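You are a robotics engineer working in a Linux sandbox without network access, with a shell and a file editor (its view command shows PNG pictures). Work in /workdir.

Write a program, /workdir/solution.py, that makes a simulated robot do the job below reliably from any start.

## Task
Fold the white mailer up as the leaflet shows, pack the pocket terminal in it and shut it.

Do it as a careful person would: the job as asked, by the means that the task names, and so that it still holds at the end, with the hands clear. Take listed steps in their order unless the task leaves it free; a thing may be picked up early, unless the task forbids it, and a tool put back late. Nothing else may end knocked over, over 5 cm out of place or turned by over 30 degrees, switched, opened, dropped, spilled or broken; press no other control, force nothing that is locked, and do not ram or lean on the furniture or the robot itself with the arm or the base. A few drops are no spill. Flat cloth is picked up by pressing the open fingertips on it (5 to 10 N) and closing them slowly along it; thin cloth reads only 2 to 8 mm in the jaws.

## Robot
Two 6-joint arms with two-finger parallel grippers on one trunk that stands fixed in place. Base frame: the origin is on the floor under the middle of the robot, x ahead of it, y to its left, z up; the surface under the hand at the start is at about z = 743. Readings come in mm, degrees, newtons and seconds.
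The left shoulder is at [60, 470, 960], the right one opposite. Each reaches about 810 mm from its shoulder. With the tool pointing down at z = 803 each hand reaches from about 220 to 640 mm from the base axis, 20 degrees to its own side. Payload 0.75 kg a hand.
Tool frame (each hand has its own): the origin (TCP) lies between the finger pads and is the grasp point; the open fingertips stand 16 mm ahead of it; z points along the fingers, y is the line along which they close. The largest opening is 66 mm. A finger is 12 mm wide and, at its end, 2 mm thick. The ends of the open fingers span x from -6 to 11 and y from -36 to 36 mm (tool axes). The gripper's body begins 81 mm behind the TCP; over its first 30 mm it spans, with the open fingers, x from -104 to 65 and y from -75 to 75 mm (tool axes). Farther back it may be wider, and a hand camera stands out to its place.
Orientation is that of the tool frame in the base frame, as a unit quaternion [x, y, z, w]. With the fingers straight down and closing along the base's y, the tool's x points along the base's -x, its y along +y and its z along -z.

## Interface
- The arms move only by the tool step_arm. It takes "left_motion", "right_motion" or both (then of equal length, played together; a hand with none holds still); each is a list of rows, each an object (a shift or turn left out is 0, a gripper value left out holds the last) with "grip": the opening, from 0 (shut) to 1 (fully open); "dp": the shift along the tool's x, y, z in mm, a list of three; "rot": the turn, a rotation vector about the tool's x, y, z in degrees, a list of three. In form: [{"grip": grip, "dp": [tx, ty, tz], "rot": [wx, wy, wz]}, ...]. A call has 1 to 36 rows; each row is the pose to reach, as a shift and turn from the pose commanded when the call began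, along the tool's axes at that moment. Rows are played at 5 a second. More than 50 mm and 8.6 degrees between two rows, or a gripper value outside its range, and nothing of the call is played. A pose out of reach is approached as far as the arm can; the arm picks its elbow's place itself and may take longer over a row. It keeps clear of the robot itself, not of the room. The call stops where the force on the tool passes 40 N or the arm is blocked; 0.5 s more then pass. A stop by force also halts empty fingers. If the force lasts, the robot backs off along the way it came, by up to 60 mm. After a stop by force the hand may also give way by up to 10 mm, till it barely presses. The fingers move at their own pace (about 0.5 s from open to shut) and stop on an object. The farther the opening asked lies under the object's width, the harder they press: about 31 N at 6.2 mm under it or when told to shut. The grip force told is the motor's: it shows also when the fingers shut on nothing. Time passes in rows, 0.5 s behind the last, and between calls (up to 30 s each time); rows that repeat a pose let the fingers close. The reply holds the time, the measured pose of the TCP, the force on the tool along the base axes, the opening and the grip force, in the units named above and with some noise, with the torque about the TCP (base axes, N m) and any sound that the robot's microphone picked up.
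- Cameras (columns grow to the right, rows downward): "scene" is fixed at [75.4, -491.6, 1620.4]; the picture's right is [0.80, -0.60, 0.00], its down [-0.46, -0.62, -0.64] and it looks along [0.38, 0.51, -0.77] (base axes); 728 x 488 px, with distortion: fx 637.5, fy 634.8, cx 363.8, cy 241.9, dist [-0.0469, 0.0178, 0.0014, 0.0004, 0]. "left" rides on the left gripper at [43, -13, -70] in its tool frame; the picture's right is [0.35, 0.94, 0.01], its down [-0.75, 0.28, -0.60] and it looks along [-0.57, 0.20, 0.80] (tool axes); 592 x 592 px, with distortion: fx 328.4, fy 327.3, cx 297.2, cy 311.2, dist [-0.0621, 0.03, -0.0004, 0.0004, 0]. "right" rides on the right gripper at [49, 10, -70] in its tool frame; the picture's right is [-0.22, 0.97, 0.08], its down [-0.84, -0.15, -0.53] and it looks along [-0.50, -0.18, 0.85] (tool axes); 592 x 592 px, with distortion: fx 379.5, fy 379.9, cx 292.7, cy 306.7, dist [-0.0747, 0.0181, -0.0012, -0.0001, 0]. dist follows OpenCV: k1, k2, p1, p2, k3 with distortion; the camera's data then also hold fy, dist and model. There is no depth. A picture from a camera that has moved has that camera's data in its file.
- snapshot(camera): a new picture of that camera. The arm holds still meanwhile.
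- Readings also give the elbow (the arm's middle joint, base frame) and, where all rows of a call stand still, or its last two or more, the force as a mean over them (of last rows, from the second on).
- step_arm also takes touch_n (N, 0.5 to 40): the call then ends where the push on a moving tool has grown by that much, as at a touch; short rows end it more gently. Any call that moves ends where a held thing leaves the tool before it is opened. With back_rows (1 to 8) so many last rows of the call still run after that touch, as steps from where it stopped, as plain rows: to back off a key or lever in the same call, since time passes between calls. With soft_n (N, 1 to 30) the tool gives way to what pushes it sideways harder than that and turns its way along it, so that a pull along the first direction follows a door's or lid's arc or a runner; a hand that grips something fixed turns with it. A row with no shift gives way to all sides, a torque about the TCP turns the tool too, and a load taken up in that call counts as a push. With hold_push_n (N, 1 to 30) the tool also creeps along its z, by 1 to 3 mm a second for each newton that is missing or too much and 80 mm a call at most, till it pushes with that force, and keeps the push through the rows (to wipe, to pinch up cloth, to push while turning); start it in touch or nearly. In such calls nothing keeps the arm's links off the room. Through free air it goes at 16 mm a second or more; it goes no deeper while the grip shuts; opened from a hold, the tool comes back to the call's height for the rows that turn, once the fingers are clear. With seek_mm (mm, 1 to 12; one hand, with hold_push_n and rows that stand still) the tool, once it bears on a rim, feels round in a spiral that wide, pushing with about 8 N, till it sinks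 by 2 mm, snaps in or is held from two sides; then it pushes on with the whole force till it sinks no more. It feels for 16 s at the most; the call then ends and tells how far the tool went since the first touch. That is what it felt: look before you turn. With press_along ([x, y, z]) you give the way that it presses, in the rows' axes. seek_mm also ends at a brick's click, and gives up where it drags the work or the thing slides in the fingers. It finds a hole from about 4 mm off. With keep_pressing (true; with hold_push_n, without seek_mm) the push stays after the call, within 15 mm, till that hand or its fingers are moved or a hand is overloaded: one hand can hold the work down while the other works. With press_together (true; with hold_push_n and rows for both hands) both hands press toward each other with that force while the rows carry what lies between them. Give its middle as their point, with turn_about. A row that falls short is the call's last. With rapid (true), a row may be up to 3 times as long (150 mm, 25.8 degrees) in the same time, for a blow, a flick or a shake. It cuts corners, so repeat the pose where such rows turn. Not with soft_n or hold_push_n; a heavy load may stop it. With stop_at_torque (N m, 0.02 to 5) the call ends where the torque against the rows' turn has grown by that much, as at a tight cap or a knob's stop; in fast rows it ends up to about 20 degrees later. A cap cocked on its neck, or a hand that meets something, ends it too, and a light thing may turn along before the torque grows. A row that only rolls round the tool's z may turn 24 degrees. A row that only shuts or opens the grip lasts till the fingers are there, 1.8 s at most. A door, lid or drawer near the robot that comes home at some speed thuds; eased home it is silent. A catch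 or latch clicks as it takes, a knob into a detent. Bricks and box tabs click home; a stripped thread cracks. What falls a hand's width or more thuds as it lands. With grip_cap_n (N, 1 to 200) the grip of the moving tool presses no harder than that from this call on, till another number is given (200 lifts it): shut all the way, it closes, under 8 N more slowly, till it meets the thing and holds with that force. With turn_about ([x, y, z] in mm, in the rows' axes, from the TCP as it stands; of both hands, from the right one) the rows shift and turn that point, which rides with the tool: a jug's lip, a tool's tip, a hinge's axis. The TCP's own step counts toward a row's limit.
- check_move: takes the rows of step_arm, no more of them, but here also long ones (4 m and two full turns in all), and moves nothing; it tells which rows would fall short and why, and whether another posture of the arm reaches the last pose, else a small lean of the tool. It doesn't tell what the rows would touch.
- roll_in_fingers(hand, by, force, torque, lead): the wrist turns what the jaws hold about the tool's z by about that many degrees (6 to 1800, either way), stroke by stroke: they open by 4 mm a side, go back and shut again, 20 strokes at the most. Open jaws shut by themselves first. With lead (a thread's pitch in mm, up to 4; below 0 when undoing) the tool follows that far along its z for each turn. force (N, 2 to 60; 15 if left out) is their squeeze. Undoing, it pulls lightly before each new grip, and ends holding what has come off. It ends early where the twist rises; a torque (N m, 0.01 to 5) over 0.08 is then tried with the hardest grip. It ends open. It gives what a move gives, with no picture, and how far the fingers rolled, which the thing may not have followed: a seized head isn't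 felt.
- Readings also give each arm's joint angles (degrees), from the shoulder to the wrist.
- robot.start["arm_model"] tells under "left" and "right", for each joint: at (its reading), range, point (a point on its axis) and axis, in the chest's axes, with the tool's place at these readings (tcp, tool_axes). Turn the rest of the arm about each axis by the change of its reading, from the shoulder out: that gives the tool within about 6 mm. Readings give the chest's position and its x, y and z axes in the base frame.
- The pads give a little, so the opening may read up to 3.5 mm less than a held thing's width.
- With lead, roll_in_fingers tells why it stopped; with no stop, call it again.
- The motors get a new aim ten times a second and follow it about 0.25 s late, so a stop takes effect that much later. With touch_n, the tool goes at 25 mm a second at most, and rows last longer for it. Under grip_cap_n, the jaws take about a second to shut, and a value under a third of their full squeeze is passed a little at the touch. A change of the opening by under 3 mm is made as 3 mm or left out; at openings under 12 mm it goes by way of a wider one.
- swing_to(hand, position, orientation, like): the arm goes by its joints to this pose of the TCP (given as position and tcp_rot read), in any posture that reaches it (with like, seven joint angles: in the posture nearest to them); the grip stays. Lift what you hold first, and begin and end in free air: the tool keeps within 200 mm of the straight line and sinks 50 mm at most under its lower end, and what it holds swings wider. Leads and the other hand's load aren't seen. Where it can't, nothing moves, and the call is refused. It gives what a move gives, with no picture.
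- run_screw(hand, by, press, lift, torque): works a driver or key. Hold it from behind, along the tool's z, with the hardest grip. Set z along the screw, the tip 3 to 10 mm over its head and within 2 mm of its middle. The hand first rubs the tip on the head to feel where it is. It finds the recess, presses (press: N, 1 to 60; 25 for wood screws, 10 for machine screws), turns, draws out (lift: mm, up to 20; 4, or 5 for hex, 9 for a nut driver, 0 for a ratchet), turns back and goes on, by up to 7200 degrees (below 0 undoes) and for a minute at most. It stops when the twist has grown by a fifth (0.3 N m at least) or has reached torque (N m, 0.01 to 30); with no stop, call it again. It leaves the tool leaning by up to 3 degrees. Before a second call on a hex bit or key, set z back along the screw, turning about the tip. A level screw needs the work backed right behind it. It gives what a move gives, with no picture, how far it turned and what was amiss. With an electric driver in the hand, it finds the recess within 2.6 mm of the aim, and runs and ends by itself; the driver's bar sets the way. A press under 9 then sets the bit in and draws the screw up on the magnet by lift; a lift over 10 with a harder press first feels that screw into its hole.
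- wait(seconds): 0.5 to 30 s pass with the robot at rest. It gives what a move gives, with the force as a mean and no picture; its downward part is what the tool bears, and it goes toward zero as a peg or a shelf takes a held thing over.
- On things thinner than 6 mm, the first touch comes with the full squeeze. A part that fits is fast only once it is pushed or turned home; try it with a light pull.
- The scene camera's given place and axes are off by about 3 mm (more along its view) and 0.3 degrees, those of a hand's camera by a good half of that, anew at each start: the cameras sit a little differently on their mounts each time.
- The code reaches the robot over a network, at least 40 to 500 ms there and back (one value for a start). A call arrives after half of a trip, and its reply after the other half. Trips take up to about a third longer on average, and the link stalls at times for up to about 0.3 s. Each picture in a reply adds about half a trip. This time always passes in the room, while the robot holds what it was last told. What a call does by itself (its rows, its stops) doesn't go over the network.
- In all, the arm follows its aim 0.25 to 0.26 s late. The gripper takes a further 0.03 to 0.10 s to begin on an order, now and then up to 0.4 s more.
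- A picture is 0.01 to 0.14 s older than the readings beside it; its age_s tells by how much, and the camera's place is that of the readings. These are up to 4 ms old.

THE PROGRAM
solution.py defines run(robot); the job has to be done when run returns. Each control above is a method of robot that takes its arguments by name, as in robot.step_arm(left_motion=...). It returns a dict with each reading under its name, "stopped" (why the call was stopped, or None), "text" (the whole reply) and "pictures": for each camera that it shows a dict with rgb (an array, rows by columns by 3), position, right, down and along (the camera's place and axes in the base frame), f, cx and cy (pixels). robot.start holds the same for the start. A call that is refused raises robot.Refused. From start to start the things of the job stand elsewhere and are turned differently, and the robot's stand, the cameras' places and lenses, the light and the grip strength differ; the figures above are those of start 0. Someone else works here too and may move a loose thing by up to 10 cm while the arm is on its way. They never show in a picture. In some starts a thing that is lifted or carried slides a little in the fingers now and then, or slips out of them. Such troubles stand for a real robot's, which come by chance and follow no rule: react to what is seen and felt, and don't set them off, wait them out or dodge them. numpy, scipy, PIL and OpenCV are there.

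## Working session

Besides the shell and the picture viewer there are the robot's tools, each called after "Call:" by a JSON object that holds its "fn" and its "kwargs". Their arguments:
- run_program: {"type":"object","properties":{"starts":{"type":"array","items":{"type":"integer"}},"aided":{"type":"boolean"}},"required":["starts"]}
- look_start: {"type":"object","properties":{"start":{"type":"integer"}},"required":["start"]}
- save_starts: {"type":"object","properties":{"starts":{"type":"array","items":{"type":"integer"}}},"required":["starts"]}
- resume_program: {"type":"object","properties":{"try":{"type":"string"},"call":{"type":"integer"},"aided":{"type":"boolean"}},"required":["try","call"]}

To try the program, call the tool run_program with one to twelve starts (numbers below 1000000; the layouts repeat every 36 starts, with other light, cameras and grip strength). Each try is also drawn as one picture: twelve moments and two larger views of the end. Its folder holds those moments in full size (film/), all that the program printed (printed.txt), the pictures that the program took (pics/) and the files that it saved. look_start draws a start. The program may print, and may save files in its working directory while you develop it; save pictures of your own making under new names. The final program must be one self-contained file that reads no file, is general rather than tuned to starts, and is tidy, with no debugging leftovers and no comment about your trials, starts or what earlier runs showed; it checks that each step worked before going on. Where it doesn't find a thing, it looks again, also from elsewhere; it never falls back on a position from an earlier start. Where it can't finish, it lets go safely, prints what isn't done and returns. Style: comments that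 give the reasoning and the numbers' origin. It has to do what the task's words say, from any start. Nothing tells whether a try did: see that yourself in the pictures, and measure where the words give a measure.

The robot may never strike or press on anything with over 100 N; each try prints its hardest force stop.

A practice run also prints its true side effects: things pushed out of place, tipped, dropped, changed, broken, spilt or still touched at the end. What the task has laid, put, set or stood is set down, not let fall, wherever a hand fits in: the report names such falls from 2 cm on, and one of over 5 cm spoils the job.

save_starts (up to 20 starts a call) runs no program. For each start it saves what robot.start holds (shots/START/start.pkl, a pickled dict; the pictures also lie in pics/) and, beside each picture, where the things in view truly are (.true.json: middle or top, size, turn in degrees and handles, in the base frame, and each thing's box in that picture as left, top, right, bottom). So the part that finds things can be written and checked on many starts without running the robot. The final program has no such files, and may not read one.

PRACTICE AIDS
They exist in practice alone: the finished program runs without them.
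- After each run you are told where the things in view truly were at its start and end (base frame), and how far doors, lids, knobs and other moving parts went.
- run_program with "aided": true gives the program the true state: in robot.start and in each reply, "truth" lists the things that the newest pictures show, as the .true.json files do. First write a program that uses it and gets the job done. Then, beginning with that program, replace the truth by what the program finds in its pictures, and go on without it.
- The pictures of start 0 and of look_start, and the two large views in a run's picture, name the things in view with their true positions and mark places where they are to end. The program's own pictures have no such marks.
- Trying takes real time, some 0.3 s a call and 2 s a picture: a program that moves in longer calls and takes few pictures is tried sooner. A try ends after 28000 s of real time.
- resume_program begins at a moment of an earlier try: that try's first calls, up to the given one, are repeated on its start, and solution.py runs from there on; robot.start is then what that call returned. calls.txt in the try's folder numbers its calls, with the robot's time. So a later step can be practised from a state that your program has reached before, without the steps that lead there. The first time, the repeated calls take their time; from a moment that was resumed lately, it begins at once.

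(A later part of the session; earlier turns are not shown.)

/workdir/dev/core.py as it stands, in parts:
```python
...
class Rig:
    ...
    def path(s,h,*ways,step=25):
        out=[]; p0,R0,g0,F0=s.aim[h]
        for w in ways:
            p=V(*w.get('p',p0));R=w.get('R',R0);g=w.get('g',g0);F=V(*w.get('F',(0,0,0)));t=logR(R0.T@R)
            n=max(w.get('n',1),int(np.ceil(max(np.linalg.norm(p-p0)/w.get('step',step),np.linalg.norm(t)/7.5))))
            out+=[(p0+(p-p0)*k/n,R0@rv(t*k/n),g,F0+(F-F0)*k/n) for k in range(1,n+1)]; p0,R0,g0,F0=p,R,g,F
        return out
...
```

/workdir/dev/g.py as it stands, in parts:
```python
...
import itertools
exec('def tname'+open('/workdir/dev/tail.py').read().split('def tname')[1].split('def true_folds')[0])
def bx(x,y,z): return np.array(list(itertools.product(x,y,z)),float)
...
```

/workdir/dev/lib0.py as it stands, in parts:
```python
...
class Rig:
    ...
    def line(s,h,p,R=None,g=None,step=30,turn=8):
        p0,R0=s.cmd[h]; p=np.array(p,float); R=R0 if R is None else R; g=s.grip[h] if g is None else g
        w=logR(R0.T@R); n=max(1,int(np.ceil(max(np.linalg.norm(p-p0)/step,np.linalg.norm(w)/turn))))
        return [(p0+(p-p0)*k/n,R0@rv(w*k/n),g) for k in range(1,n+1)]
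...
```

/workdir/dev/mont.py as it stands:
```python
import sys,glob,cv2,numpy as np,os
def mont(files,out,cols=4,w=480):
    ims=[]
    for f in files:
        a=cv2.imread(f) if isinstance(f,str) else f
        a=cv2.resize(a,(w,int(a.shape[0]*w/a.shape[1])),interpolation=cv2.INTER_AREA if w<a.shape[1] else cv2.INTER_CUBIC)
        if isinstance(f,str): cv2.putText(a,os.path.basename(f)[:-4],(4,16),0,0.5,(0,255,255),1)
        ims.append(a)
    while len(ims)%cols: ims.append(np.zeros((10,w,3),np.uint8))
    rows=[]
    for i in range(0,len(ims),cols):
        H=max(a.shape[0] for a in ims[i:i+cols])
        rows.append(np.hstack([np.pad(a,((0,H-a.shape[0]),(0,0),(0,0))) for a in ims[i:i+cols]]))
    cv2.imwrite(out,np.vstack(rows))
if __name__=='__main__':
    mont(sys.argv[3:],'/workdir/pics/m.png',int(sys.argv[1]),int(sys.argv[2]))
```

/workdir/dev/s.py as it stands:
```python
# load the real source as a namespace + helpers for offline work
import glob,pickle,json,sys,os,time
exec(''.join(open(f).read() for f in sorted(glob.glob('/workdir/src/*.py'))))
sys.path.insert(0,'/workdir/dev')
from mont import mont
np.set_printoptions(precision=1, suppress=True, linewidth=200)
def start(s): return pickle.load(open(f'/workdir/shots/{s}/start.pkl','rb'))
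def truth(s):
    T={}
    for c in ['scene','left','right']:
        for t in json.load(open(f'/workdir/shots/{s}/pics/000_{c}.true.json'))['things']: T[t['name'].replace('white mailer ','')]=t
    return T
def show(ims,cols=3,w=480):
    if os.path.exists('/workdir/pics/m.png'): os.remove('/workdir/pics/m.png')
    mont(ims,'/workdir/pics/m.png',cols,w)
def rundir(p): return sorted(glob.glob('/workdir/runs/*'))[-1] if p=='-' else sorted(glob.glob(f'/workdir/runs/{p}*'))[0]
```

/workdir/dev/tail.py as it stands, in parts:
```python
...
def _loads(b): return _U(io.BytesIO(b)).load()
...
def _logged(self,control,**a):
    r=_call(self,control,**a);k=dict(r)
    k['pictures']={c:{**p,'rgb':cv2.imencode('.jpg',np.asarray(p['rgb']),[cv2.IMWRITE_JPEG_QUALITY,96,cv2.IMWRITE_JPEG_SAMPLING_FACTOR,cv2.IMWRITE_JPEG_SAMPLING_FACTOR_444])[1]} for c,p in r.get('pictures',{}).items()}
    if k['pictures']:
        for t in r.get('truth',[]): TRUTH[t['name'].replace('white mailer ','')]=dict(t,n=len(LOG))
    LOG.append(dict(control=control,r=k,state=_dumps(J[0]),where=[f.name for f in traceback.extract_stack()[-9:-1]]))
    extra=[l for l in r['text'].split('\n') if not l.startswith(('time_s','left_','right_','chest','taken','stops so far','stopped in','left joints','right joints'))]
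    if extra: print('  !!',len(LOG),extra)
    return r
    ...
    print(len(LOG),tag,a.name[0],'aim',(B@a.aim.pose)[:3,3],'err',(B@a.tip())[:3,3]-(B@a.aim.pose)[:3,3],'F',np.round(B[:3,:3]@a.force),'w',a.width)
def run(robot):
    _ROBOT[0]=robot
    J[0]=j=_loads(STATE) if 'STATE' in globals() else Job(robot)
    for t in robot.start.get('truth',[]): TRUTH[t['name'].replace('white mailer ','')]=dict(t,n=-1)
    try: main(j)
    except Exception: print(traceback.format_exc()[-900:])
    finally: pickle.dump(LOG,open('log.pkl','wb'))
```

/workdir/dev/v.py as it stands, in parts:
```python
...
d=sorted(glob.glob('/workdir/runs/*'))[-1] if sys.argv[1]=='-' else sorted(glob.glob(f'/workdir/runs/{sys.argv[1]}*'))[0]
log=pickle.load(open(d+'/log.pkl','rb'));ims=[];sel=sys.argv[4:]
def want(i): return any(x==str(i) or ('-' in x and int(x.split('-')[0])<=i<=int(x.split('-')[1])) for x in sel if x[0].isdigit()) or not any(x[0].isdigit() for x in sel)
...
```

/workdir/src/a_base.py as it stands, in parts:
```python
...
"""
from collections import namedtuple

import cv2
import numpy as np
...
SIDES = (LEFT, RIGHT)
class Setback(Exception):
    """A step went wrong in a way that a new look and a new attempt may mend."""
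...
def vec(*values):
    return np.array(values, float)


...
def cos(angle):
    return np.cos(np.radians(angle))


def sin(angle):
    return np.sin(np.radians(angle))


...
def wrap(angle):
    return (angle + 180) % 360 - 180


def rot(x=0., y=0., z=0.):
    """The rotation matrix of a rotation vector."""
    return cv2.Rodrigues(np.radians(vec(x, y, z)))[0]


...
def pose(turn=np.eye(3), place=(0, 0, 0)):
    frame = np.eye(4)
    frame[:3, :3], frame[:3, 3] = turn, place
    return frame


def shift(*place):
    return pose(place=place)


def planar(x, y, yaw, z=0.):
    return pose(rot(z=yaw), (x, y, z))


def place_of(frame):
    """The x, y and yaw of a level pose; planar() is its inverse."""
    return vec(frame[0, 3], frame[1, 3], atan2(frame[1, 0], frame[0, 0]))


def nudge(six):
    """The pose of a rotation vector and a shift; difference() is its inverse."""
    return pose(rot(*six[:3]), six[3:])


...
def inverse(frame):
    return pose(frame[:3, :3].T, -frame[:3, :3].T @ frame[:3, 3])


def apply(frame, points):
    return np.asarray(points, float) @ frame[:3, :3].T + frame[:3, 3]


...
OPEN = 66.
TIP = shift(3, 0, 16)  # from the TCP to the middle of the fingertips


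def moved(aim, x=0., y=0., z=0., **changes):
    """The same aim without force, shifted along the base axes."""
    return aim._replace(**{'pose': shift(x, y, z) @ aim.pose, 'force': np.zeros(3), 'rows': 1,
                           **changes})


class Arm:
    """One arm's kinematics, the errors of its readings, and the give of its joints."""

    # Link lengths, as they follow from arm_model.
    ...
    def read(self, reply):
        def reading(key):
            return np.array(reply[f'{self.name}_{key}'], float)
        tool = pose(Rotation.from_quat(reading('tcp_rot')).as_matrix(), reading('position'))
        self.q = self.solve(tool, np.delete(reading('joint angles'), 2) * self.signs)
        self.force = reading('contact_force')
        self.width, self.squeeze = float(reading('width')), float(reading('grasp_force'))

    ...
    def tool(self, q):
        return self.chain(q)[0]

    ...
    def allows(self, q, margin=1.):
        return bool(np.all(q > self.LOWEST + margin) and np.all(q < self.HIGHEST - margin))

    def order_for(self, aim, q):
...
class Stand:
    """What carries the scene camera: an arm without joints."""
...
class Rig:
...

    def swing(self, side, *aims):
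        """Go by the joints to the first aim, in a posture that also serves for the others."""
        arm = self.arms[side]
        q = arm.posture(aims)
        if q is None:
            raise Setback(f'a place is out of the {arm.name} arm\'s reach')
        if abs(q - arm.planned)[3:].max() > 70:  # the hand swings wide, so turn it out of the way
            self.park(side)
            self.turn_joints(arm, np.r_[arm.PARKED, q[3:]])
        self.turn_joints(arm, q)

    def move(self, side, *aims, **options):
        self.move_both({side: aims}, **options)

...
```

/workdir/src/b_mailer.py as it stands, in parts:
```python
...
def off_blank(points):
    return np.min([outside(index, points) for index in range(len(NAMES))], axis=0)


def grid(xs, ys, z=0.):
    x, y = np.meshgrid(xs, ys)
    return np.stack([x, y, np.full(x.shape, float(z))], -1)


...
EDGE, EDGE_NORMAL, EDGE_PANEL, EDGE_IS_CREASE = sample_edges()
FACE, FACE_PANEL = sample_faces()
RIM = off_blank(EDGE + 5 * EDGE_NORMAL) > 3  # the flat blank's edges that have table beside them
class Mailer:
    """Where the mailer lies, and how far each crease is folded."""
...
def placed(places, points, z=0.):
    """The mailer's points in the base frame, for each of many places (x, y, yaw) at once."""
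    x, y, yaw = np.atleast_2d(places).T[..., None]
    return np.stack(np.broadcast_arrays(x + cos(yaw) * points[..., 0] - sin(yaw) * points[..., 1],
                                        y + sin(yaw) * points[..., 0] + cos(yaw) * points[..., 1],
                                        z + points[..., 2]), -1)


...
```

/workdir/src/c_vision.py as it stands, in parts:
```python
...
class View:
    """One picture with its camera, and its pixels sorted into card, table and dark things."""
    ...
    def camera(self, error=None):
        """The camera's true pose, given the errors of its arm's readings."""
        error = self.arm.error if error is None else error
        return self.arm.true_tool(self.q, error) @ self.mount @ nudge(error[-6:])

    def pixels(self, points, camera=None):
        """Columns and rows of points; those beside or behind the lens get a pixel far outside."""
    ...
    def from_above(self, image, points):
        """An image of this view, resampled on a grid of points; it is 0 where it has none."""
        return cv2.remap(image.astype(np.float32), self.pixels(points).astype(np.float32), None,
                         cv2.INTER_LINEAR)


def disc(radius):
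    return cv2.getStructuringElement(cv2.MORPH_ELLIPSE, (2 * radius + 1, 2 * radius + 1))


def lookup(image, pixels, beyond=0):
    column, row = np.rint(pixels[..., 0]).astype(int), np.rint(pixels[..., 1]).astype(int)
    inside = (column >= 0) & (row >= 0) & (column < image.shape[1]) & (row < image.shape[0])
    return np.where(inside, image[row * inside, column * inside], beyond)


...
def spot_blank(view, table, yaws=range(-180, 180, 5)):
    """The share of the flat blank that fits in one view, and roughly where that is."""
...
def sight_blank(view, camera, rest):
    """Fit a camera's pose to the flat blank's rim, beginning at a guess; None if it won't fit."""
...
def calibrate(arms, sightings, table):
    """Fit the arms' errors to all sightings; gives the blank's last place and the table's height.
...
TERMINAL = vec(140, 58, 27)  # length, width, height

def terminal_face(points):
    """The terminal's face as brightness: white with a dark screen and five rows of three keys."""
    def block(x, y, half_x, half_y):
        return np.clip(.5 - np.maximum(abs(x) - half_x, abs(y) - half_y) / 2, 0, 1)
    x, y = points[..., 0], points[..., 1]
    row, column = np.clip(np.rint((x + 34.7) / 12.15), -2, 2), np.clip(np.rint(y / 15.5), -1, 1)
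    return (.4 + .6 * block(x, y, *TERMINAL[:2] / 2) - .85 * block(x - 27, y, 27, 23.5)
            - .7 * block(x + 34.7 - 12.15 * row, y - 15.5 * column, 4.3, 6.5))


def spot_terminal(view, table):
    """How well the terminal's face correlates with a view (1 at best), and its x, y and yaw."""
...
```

```bash
cd /workdir/dev && cat >> s.py <<'E'
import io,traceback
exec(open('/workdir/dev/tail.py').read().split('def run(robot)')[0])
def load(p):
    "views of a run: list of (log number, View, truth dict, job state at that time)"
    log=pickle.load(open(rundir(p)+'/log.pkl','rb'));out=[]
    for i,l in enumerate(log):
        for c,pic in l['r'].get('pictures',{}).items():
            j=_loads(l['state']);arm={'left':j.arms[-1],'right':j.arms[1],'scene':getattr(j.rig,'stand',None) or Stand()}[c]
            out.append((i+1,lambda pic=pic,arm=arm:View({**pic,'rgb':cv2.imdecode(pic['rgb'],1)},arm),{t['name'].replace('white mailer ',''):t for t in l['r'].get('truth',[])},j,l['where']))
    return out
E
cat > t.py <<'E'
from s import *
np.set_printoptions(precision=2)
ims=[]
for r in('046_start1','046_start13','046_start24','046_start32'):
    L=load(r);j=L[0][3];A={a.name:a for a in[*j.arms.values(),j.rig.stand]};S=[];yaw=None
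    for n,mk,T,_,_ in L[:13]:
        v=mk();v.arm=A[v.arm.name]
        sc,p=spot_blank(v,740) if yaw is None else spot_blank(v,740,yaw+np.arange(-12,13,4))
        if yaw is None: yaw=p[2]
        s=sight_blank(v,inverse(planar(*p,740))@v.camera(),0)
        if s: S.append(s)
        if r in('046_start1','046_start24') and len(ims)%13 in range(13):
            im=v.lens['rgb'][...,::-1].copy()
            if s:
                for q in v.pixels(EDGE[RIM],s.camera): cv2.circle(im,tuple(q.astype(int).tolist()),2,(0,0,255),-1)
            ims.append(im)
    t=time.time();pl,z=calibrate(list(A.values()),S,740);print(r,pl,z,time.time()-t)
    for a in A.values(): print('  ',a.error)
    o=[]
    for s in S[1:]:
        tipc=inverse(s.view.mount@nudge(s.view.arm.error[-6:]))@TIP
        e=lambda pl,z:(planar(*pl,z)@s.camera@tipc)[:3,3]-(s.view.camera()@tipc)[:3,3]
        a=e(*calibrate(list(A.values()),S,740));b=e(*calibrate(list(A.values()),[k for k in S if k is not s],740));o.append(f'{np.linalg.norm(a):.1f}/{np.linalg.norm(b):.1f}')
    print('  in/out',*o)
show(ims,7,270)
E
python t.py
```

```text
046_start1 [398.38 313.18 -83.84] 739.1112815515297 0.34436988830566406
   [ 0.34  0.15 -0.15  0.54 -0.19  0.5   0.   -0.02  0.04 -0.17 -0.19  0.   -0.07  0.05  0.05 -0.37 -0.01  2.41]
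   [-0.07 -0.07  0.11  1.17 -1.36 -0.08  0.   -0.02  0.01  0.1  -0.07 -0.   -0.01  0.04  0.04 -0.81 -1.34 -3.98]
   [ 0.08  0.22 -0.3   4.92  0.52  6.6 ]
  in/out 0.5/1.2 0.9/1.5 0.6/0.9 0.2/1.5 3.7/4.0 2.8/2.8 0.2/1.3 0.3/1.3 0.9/2.0 1.5/1.7
046_start13 [ 280.52   50.13 -105.91] 730.7299435068186 0.40578269958496094
   [-0.32  0.52 -0.44  1.48 -0.59  0.66 -0.   -0.03  0.1  -0.21  0.17  0.    0.01  0.06  0.02  1.43  0.05 -0.27]
   [ 0.22  0.04 -0.17 -0.61 -1.15  0.   -0.    0.01  0.07 -0.22  0.12 -0.   -0.04  0.1   0.08 -0.06 -1.8  -2.27]
   [-0.19  0.16 -0.02 -0.79 -1.72  7.06]
  in/out 0.6/1.5 0.6/1.6 0.5/0.8 0.6/1.7 0.5/0.7 2.4/2.8 1.0/1.1 0.6/1.5 1.2/1.6 0.7/2.1 0.8/1.7 1.6/2.8
046_start24 [ 321.89   51.84 -129.28] 746.7806025558627 0.3752593994140625
   [ 0.11  0.16 -0.15 -1.35 -1.17  0.56  0.   -0.03  0.01  0.1  -0.03 -0.    0.    0.1   0.11 -1.54  1.59  0.91]
   [-0.75 -0.66  0.08  1.17  0.01  4.32  0.    0.04  0.08  0.07 -0.06  0.   -0.05 -0.    0.05 -1.   -0.25 -0.91]
   [-0.14  0.14 -1.04 -1.79 -4.31 14.85]
  in/out 0.7/0.9 1.4/1.8 0.8/1.2 0.6/1.5 0.9/1.2 0.9/1.2 0.8/1.3 0.7/1.2 0.8/1.2 0.6/1.3 0.6/0.9 2.2/2.8
046_start32 [434.08 209.37 -66.4 ] 732.1667081482257 0.39348912239074707
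   [-0.49  0.19 -0.07  2.27 -0.07  5.89  0.   -0.03  0.05  0.05 -0.05  0.   -0.01 -0.02  0.03 -0.74  0.03 -2.12]
   [-1.6  -0.57  0.59  4.47 -0.7  -3.99  0.    0.    0.05 -0.3   0.16 -0.    0.12  0.01 -0.01 -0.33 -0.62 -1.75]
   [ 0.07  0.07 -0.05 -0.63 -0.52  2.35]
  in/out 0.4/0.7 0.4/0.8 0.7/0.9 0.2/2.2 0.7/1.0 1.7/2.5 0.7/1.5 0.2/0.2 4.3/4.4 1.6/2.9 1.4/2.8 6.7/6.8
```

View /workdir/pics/m.png

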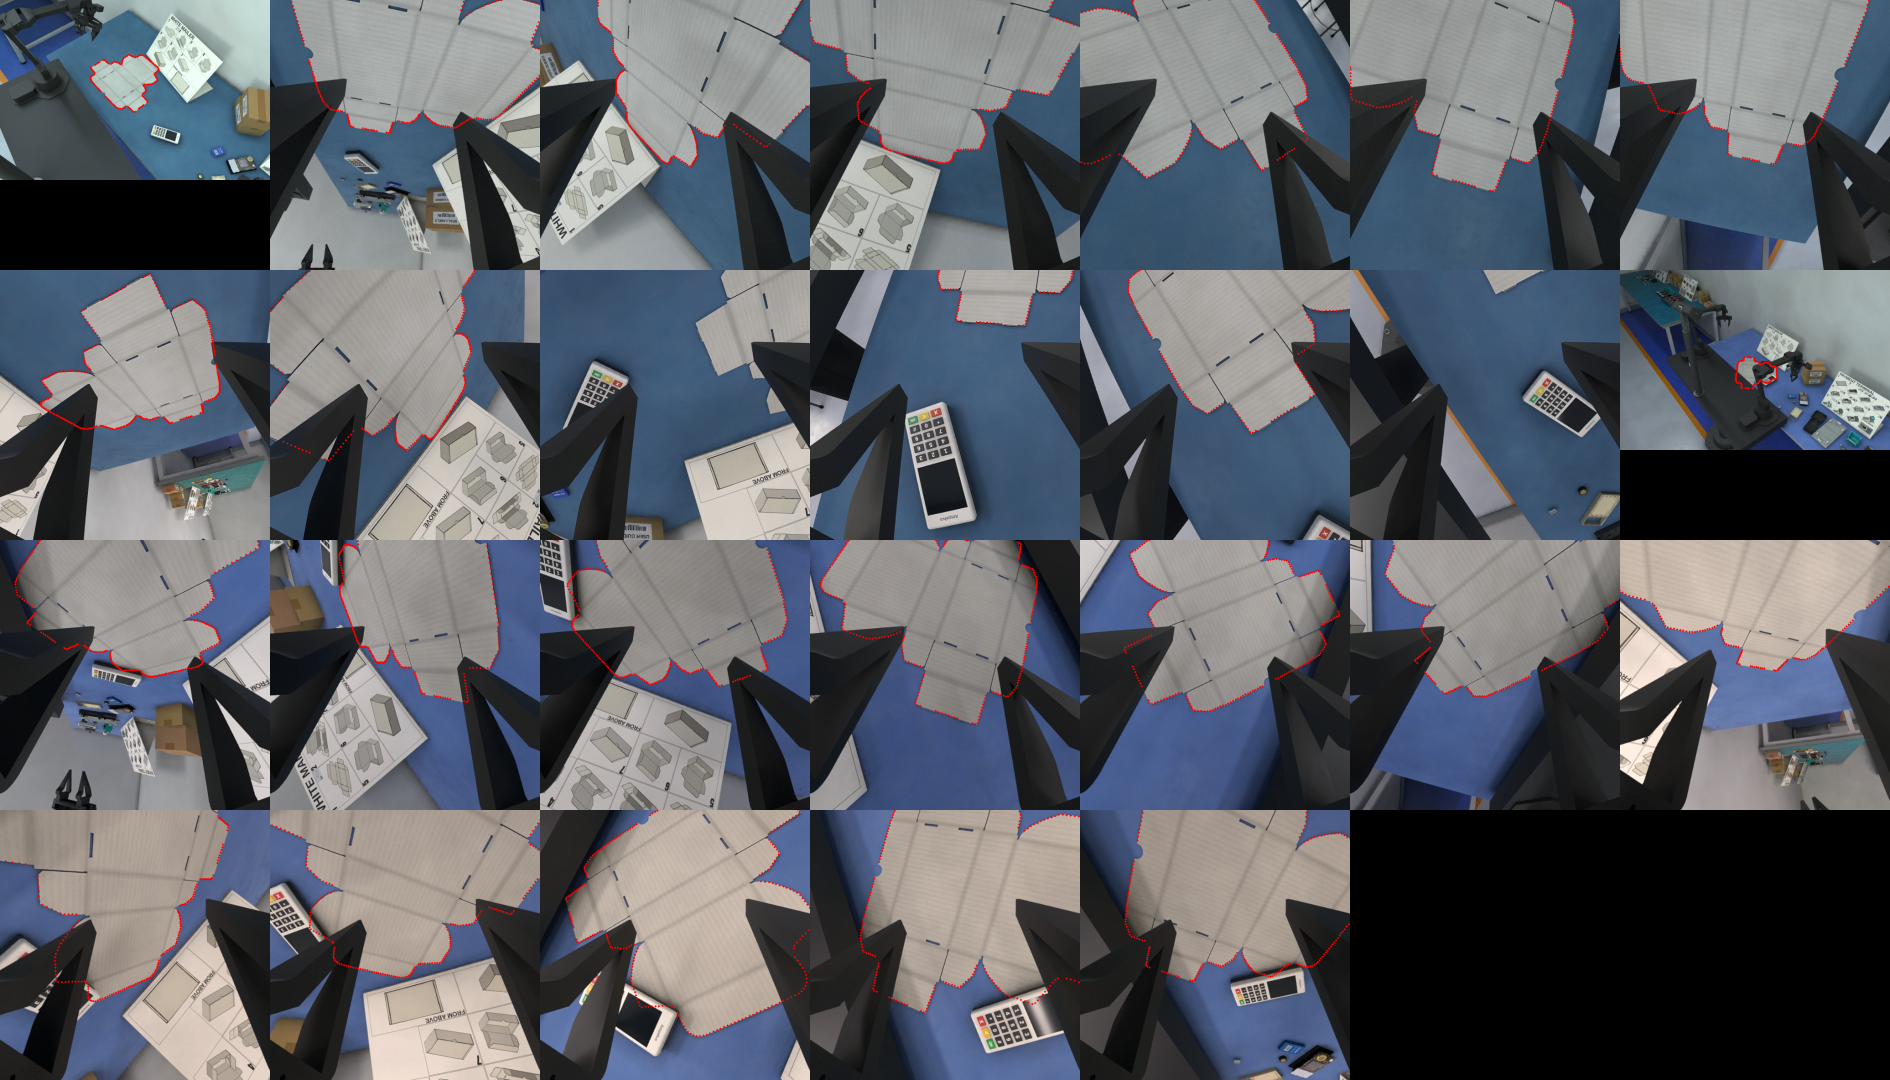

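```bash
cd /workdir/dev && cat > t.py <<'E'
from s import *
ims=[]
P=grid(np.arange(100,900,4.),np.arange(-700,700,4.))
def bare(v,z):
    pts=P+[0,0,z];rgb=v.from_above(v.rgb,pts);seen=v.from_above(np.ones_like(v.red),pts)>.99
    tab=v.from_above(cv2.erode(v.table.astype(np.uint8),disc(1)),pts)>.99
    tint=rgb/(rgb.sum(-1,keepdims=True)+1e-6)
    core=tab&(P[...,0]>300)&(P[...,0]<650)
    d=np.linalg.norm(tint-np.median(tint[core],axis=0),axis=-1)
    return tab,d,seen&(v.from_above(v.dark,pts)<.01),rgb
for r in('046_start1','046_start13','046_start24','046_start32'):
    L=load(r);j=L[0][3];A={a.name:a for a in[*j.arms.values(),j.rig.stand]};S=[];yaw=None;V=[]
    for n,mk,T,_,_ in L:
        v=mk();v.arm=A[v.arm.name];V.append(v)
        if len(V)>13: continue
        sc,p=spot_blank(v,740) if yaw is None else spot_blank(v,740,yaw+np.arange(-12,13,4))
        if yaw is None: yaw=p[2]
        s=sight_blank(v,inverse(planar(*p,740))@v.camera(),0)
        if s: S.append(s)
    pl,z=calibrate(list(A.values()),S,740)
    B=[bare(v,z) for v in V]
    t=lambda a:np.ascontiguousarray((np.clip(a,0,1)*255).astype(np.uint8).swapaxes(0,1)[::-1,::-1])
    g=lambda a:t(np.repeat(a[...,None],3,-1))
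    ims+=[t(B[-2][3][...,::-1]),t(B[-1][3][...,::-1]),g(B[-1][1]*8*B[-1][0]),g(sum(b[0] for b in B)/4),g(sum(b[0]&(b[1]<.04) for b in B)/4)]
show(ims,5,380)
E
python t.py
```

```text
(no output)
```

View /workdir/pics/m.png

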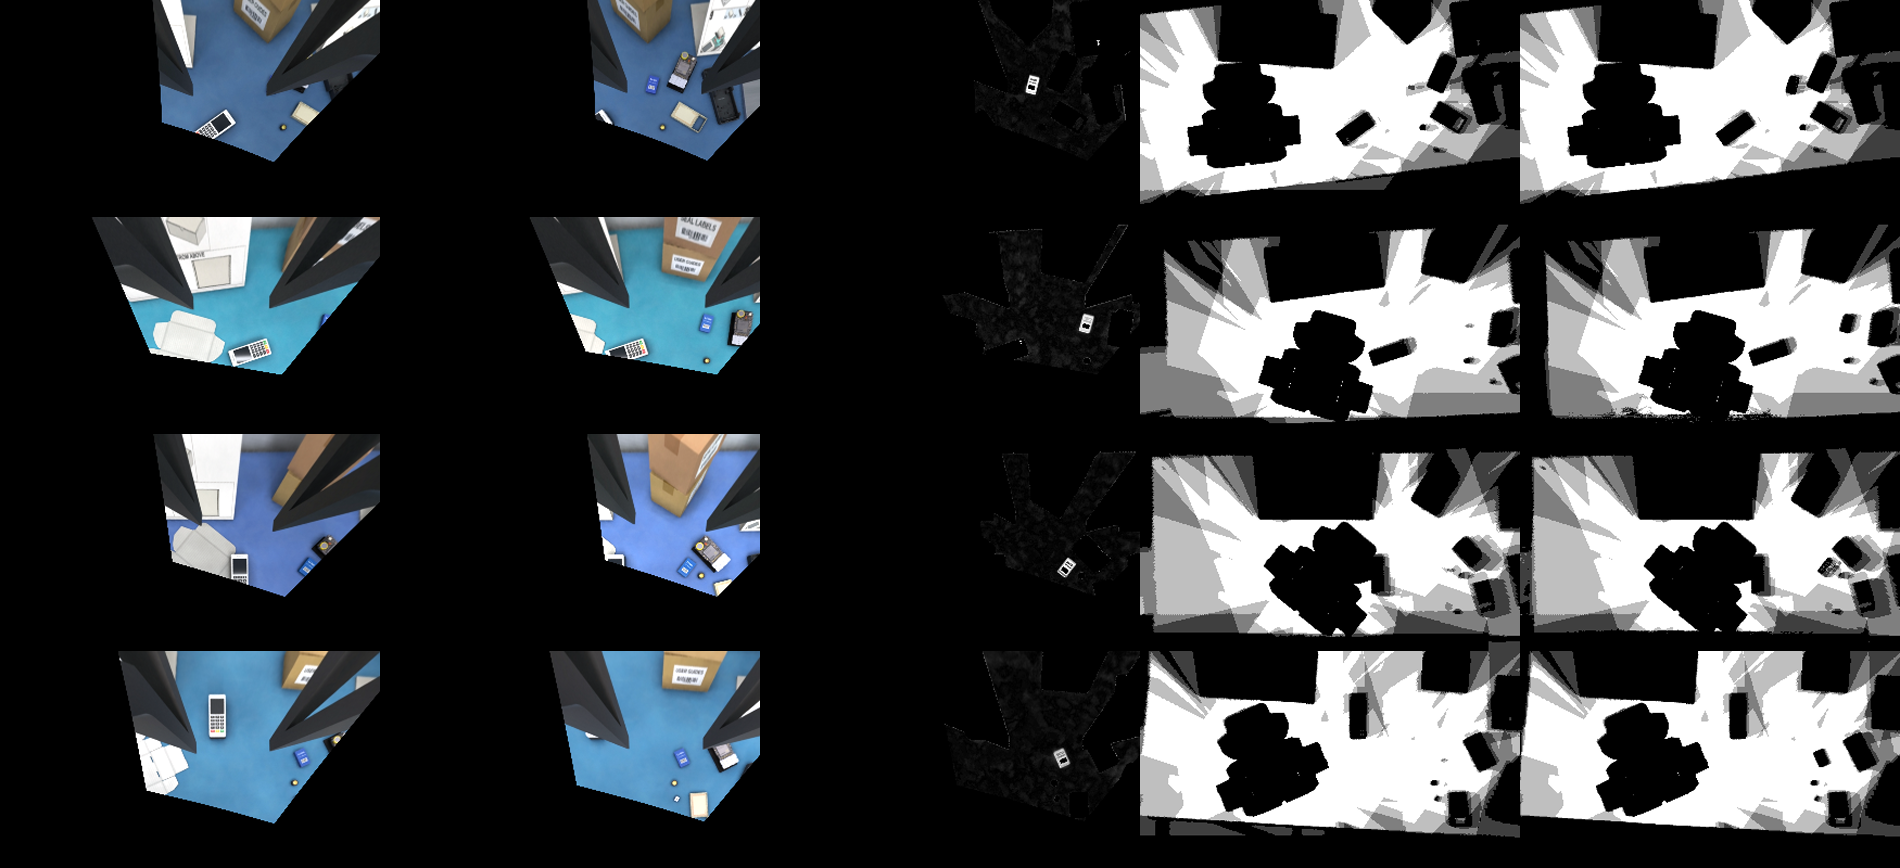

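```bash
cd /workdir && python - <<'E'
p='/workdir/src/a_base.py';s=open(p).read()
s=s.replace("from collections import namedtuple\n","from collections import namedtuple\nfrom itertools import product\n")
s=s.replace('''TIP = shift(3, 0, 16)  # from the TCP to the middle of the fingertips
''','''TIP = shift(3, 0, 16)  # from the TCP to the middle of the fingertips
# The outermost points of an open hand, in the tool frame: fingertips, knuckles, the fingers'
# rail, the camera, the mount opposite to it, and the wrist.
HULL = np.array([point for box in (((3,), (-35, 35), (16,)),
                                   ((-28, 28), (-64, 0, 64), (-46,)),
                                   ((-21, 21), (-79, 0, 79), (-71, -98)),
                                   ((65,), (-20, 20), (-68, -95)),
                                   ((-112, -75), (-23, 23), (-95, -140)),
                                   ((-32, 32), (-36, 36), (-180, -225)))
                 for point in product(*box)], float)
PLATFORM_FRONT, PLATFORM_TOP = 175., 833.  # the robot's own slab, which overhangs the table
''')
s=s.replace('''        return bool(np.all(q > self.LOWEST + margin) and np.all(q < self.HIGHEST - margin))
''','''        """Whether the joints are within their ranges and the hand is clear of the platform."""
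        x, _, z = self.hull(q).T
        return bool(np.all(q > self.LOWEST + margin) and np.all(q < self.HIGHEST - margin)
                    and np.maximum(x - PLATFORM_FRONT, z - PLATFORM_TOP).min() > 2 * margin)

    def hull(self, q):
        return apply(self.tool(q + self.error[:6]), HULL)
''')
i=s.index("    def swing(self");k=s.index("    def move(self, side")
s=s[:i]+s[k:]
open(p,'w').write(s)
p='/workdir/src/c_vision.py';s=open(p).read()
s=s.replace('''                         cv2.INTER_LINEAR)

''','''                         cv2.INTER_LINEAR)

    def bare(self, points):
        """Which points of a grid show the table's very tint; other blue things are 0.05 off it."""
        table = self.from_above(cv2.erode(self.table.astype(np.uint8), disc(1)), points) > .99
        if not table.any():
            return table
        rgb = self.from_above(self.rgb, points)
        tint = rgb / (rgb.sum(-1, keepdims=True) + 1e-6)
        return table & (np.linalg.norm(tint - np.median(tint[table], axis=0), axis=-1) < .03)

''',1)
s=s.replace('''def terminal_face(points):''','''def off_terminal(place, points):
    """How far points lie outside of the footprint of a terminal at this place."""
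    return (abs(apply(inverse(planar(*place)), points)[..., :2]) - TERMINAL[:2] / 2).max(-1)


def terminal_face(points):''')
open(p,'w').write(s)
E
cat > src/d_room.py <<'E'


# ------------------------------------------------------------------------- room on the table

SQUARE = -90.  # the mailer's yaw when its front wall faces the robot
# Both hands reach all sides of the mailer only near the robot's middle line. The left hand does
# the work behind the back wall, so the line lies a little to the left.
WORK_Y = 25.
FLAT_Y = 45.  # where the flat blank is pushed to; from there it is carried by its back wall


class Room:
    """A map of how far each place on the table is from anything that has to stay untouched."""

    CELL = 4.
    CELLS = grid(np.arange(100, 900, CELL), np.arange(-700, 700, CELL))

    def __init__(self, views, mailer, terminal):
        free = np.any([view.bare(self.CELLS + [0, 0, mailer.table]) for view in views], axis=0)
        free |= off_blank(apply(inverse(mailer.frame), self.CELLS)) < 8
        free |= off_terminal(terminal, self.CELLS) < 25  # with the table that it hides
        free = cv2.medianBlur(free.astype(np.uint8), 3)
        self.distance = self.CELL * (cv2.distanceTransform(free, cv2.DIST_L2, 5)
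                                     - cv2.distanceTransform(1 - free, cv2.DIST_L2, 5))

    def clearance(self, points):
        return lookup(self.distance, (points - self.CELLS[0, 0]) / self.CELL, -99.)

    def work_place(self):
        """The place on the work line that is far enough from the platform and the table's edge."""
        ears = grid((-160, 160), (-90,)).reshape(-1, 3)  # a finger presses on the table there
        places = np.array([(x, WORK_Y, SQUARE) for x in range(355, 406, 5)])
        return places[np.minimum(self.clearance(placed(places, ears)).min(1), 10).argmax()]

    def parking_places(self, terminal, mailer, work):
        """Places where the terminal is out of the way, the best first; none if it already is."""
        places = np.array([terminal, *product(range(260, 641, 15), range(-480, 601, 15),
                                              range(0, 180, 30))])
        jaws = placed(places, grid((-20, 20), (-45, 45)).reshape(-1, 3))
        body = placed(places, grid(np.linspace(-70, 70, 7), (-29, 0, 29)).reshape(-1, 3))
        x, y, _ = np.moveaxis(apply(inverse(planar(*work)), body), -1, 0)
        # Leaning hands sweep low to 290 mm beside the floor's middle; the lid needs less width.
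        off_work = np.minimum(np.maximum(abs(x) - 290, y - 115), abs(x) - 160)
        off_mailer = off_blank(apply(inverse(mailer.frame), body))
        margin = np.hstack([self.clearance(jaws), self.clearance(body), off_work,
                            off_mailer - 10]).min(1)
        if margin[0] > 0:
            return []
        merit = np.minimum(margin, 25) - .03 * np.linalg.norm(places[:, :2] - terminal[:2], axis=1)
        if margin.max() <= 0:
            raise Setback('there is no room for the terminal')
        return [places[k] for k in np.argsort(-merit) if margin[k] > 0]


# One fingertip pushes the flat blank at `point` of its rim, where `inward` is the rim's normal;
# `path` holds the places that the blank passes, in the frame of the place where it began.
Push = namedtuple('Push', 'point inward path')


def list_pushes(step=12., steps=12):
    """Pushes on the straight parts of the rim, square to it and 20 degrees to either side.

    Friction is spread evenly under the blank. So the middle of its area moves along the force, and
    it turns by the force's moment over the squared radius of gyration.
    """
    middle = FACE.mean(0) * [1, 1, 0]
    gyration = FACE[:, :2].var(0).sum()
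    contacts = ((145.4, -76, 180), (203.5, 0, 180), (145.4, 76, 180), (132, 177, 180),
                (110, 205.3, -110), (182, 52.3, -93), (182, -52.3, 93), (55, -107.5, 90))
    pushes = []
    for (x, y, normal), side, slant in product(contacts, SIDES, (-20, 0, 20)):
        point, inward = vec(x * side, y, 0), vec(cos(normal) * side, sin(normal), 0)
        force = rot(z=slant) @ inward
        spin = np.cross(point - middle, force) / gyration
        scale = step / np.linalg.norm(force + np.cross(spin, point - middle))
        motion = shift(*middle + force * scale) @ pose(rot(*np.degrees(spin * scale))) @ shift(*-middle)
        pushes.append(Push(point, inward, np.array(
            [place_of(np.linalg.matrix_power(motion, k)) for k in range(steps + 1)])))
    return pushes


PUSHES = list_pushes()
# The rim that has to stay on bare table; the front wall may overhang the table's edge.
FOOTPRINT = np.maximum(EDGE[RIM][::8], (-np.inf, -70, 0))


def off_line(places):
    """How far (mm) places of the flat blank are from those at which the folding can begin."""
    x, y, yaw = np.moveaxis(places, -1, 0)
    return np.linalg.norm(np.maximum([260 - x, abs(y - FLAT_Y) - 15,
                                      2.5 * (abs(wrap(yaw - SQUARE)) - 2)], 0), axis=0)


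def plan_push(room, place, terminal, shoulders):
    """The first of up to four pushes that bring the blank to its line: side, push and places."""
    def leeway(points):
        return np.minimum(room.clearance(points), off_terminal(terminal, points)).min(-1)

    least = min(leeway(placed(place, FOOTPRINT))[0] - 1, 12)
    places, firsts, best = place[None], [None], (off_line(place), None)
    for count in range(4):
        options = []
        for push in PUSHES:
            paths = placed(places, push.path)
            paths[..., 2] += places[:, 2:]
            flat = paths.reshape(-1, 3)
            # Under the fingertip as it lands, the wrist, and the two ends of the fingers' rail.
            hand = placed(flat, push.point + np.outer((-10, 10, -60, 105), push.inward))
            reach = np.linalg.norm(hand[:, 1, None, :2] - shoulders[:, :2], axis=-1)
            reach = reach.reshape(len(places), -1, 2)
            sides = reach[:, 3].argmin(-1)
            fine = ((leeway(placed(flat, FOOTPRINT)) >= least) & (leeway(hand[:, :1]) > 15)
                    & (hand[:, 2:, 0].min(1) > PLATFORM_FRONT + 30)).reshape(len(places), -1)
            fine = np.logical_and.accumulate(fine & (reach[range(len(places)), :, sides] < 580), 1)
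            misses = off_line(paths)
            options += [(misses[k, n], paths[k, n],
                         firsts[k] or (SIDES[sides[k]], push, paths[k, 1:n + 1]))
                        for k, n in zip(*np.nonzero(fine)) if n]
        # Keep the best one of each kind of outcome, so that detours stay in the race.
        kinds = {}
        for option in sorted(options, key=lambda option: option[0]):
            kinds.setdefault(tuple(np.rint(option[1] / (20, 20, 8))), option)
        if not kinds:
            break
        misses, places, firsts = zip(*list(kinds.values())[:120])
        places = np.array(places)
        if misses[0] + 5 * count < best[0]:
            best = misses[0] + 5 * count, firsts[0]
    if best[1] is None:
        raise Setback('no push brings the blank nearer to the middle')
    return best[1]
E
cd dev && cat > t.py <<'E'
from s import *
print(FACE.mean(0),FACE[:,:2].var(0).sum()**.5,len(FOOTPRINT),len(EDGE),len(FACE))
for r in('046_start1','046_start13','046_start24','046_start32'):
    L=load(r);j=L[0][3];A={a.name:a for a in[*j.arms.values(),j.rig.stand]};S=[];yaw=None;V=[]
    for n,mk,T,_,_ in L:
        v=mk();v.arm=A[v.arm.name];V.append(v)
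        if len(V)>13: continue
        sc,p=spot_blank(v,740) if yaw is None else spot_blank(v,740,yaw+np.arange(-12,13,4))
        if yaw is None: yaw=p[2]
        s=sight_blank(v,inverse(planar(*p,740))@v.camera(),0)
        if s: S.append(s)
    pl,z=calibrate(list(A.values()),S,740);m=Mailer(pl,z)
    TS=[spot_terminal(v,z) for v in V];print(r,np.round([t[0] for t in TS],2).tolist());te=max(TS,key=lambda t:t[0])[1]
    t=time.time();R=Room(V,m,te);w=R.work_place();pk=R.parking_places(te,m,w);print(' ',pl,te,w,len(pk),pk[:2],time.time()-t)
    if pk: te=pk[0]
    for k in range(8):
        if off_line(pl)<12: break
        t=time.time();s,push,path=plan_push(R,pl,te,np.array([a.shoulder for a in j.arms.values()]));pl=path[-1];print('   ',s,push.point,len(path),pl,'%.1f'%(time.time()-t))
E
python t.py
```

```text
[ 0.  59.1  1.6] 135.67900695490238 34 733 471
046_start1 [0.86, 0.7, 0.56, 0.5, 0.51, 0.48, 0.46, 0.49, 0.55, 0.48, 0.88, 0.5, 0.85, 0.79, 0.45]
  [398.4 313.2 -83.8] [421.5 -94.5 -54. ] [355.  25. -90.] 748 [array([ 575., -195.,    0.]), array([ 575., -210.,    0.])] 0.44295620918273926
    -1 [-132.  177.    0.] 12 [ 358.   239.2 -105.4] 0.7
    -1 [-203.5    0.     0. ] 10 [ 364.4  127.1 -110.5] 0.6
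    -1 [-145.4  -76.     0. ] 10 [351.1  52.6 -88.1] 0.6
046_start13 [0.84, 0.84, 0.75, 0.73, 0.49, 0.48, 0.46, 0.46, 0.51, 0.5, 0.82, 0.53, 0.89, 0.71, 0.7]
  [ 280.5   50.1 -105.9] [ 395.  -215.5  108. ] [355.  25. -90.] 3263 [array([ 395., -330.,    0.]), array([ 380., -330.,    0.])] 0.3685781955718994
    1 [132. 177.   0.] 6 [293.   61.1 -91.5] 0.5
046_start24 [0.77, 0.81, 0.55, 0.76, 0.47, 0.51, 0.47, 0.5, 0.49, 0.48, 0.61, 0.51, 0.9, 0.73, 0.45]
  [ 321.9   51.8 -129.3] [ 378.5 -182.     0. ] [355.  25. -90.] 3300 [array([ 380., -330.,    0.]), array([ 365., -330.,    0.])] 0.38538146018981934Traceback (most recent call last):
  File "/workdir/dev/t.py", line 18, in <module>
    t=time.time();s,push,path=plan_push(R,pl,te,np.array([a.shoulder for a in j.arms.values()]));pl=path[-1];print('   ',s,push.point,len(path),pl,'%.1f'%(time.time()-t))
                              ~~~~~~~~~^^^^^^^^^^^^^^^^^^^^^^^^^^^^^^^^^^^^^^^^^^^^^^^^^^^^^^^^^
  File "<string>", line 830, in plan_push
s.Setback: no push brings the blank nearer to the middle
```

```bash
cd /workdir/dev && sed -i "s/for r in('046_start1','046_start13','046_start24','046_start32')/for r in('046_start24',)/; s/^    for k in range(8):/    im=np.clip(R.distance*4+128,0,255).astype(np.uint8);im=cv2.cvtColor(im,8);im[R.distance<0,2]=200\n    for q in (placed(pl,FOOTPRINT)[0]-R.CELLS[0,0])\/4: im[int(q[1]),int(q[0])]=(255,0,0)\n    show([np.ascontiguousarray(im.swapaxes(0,1)[::-1,::-1])],1,900);print(R.clearance(placed(pl,FOOTPRINT)))\n    for k in range(0):/" t.py && python t.py
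```

```text
[ 0.  59.1  1.6] 135.67900695490238 34 733 471
046_start24 [0.77, 0.81, 0.55, 0.76, 0.47, 0.51, 0.47, 0.5, 0.49, 0.48, 0.61, 0.51, 0.9, 0.73, 0.45]
  [ 321.9   51.8 -129.3] [ 378.5 -182.     0. ] [355.  25. -90.] 3300 [array([ 380., -330.,    0.]), array([ 365., -330.,    0.])] 0.41749143600463867
[[ 47.9  64.  104.  132.  152.  119.9  88.8  64.   40.   16.   28.  188.  144.   96.  116.   84.   48.   32.  191.2 176.8 120.  100.   11.2  11.2  28.   74.4 176.  184.  203.9 164.8  11.2  44.8
  124.  160. ]]
```

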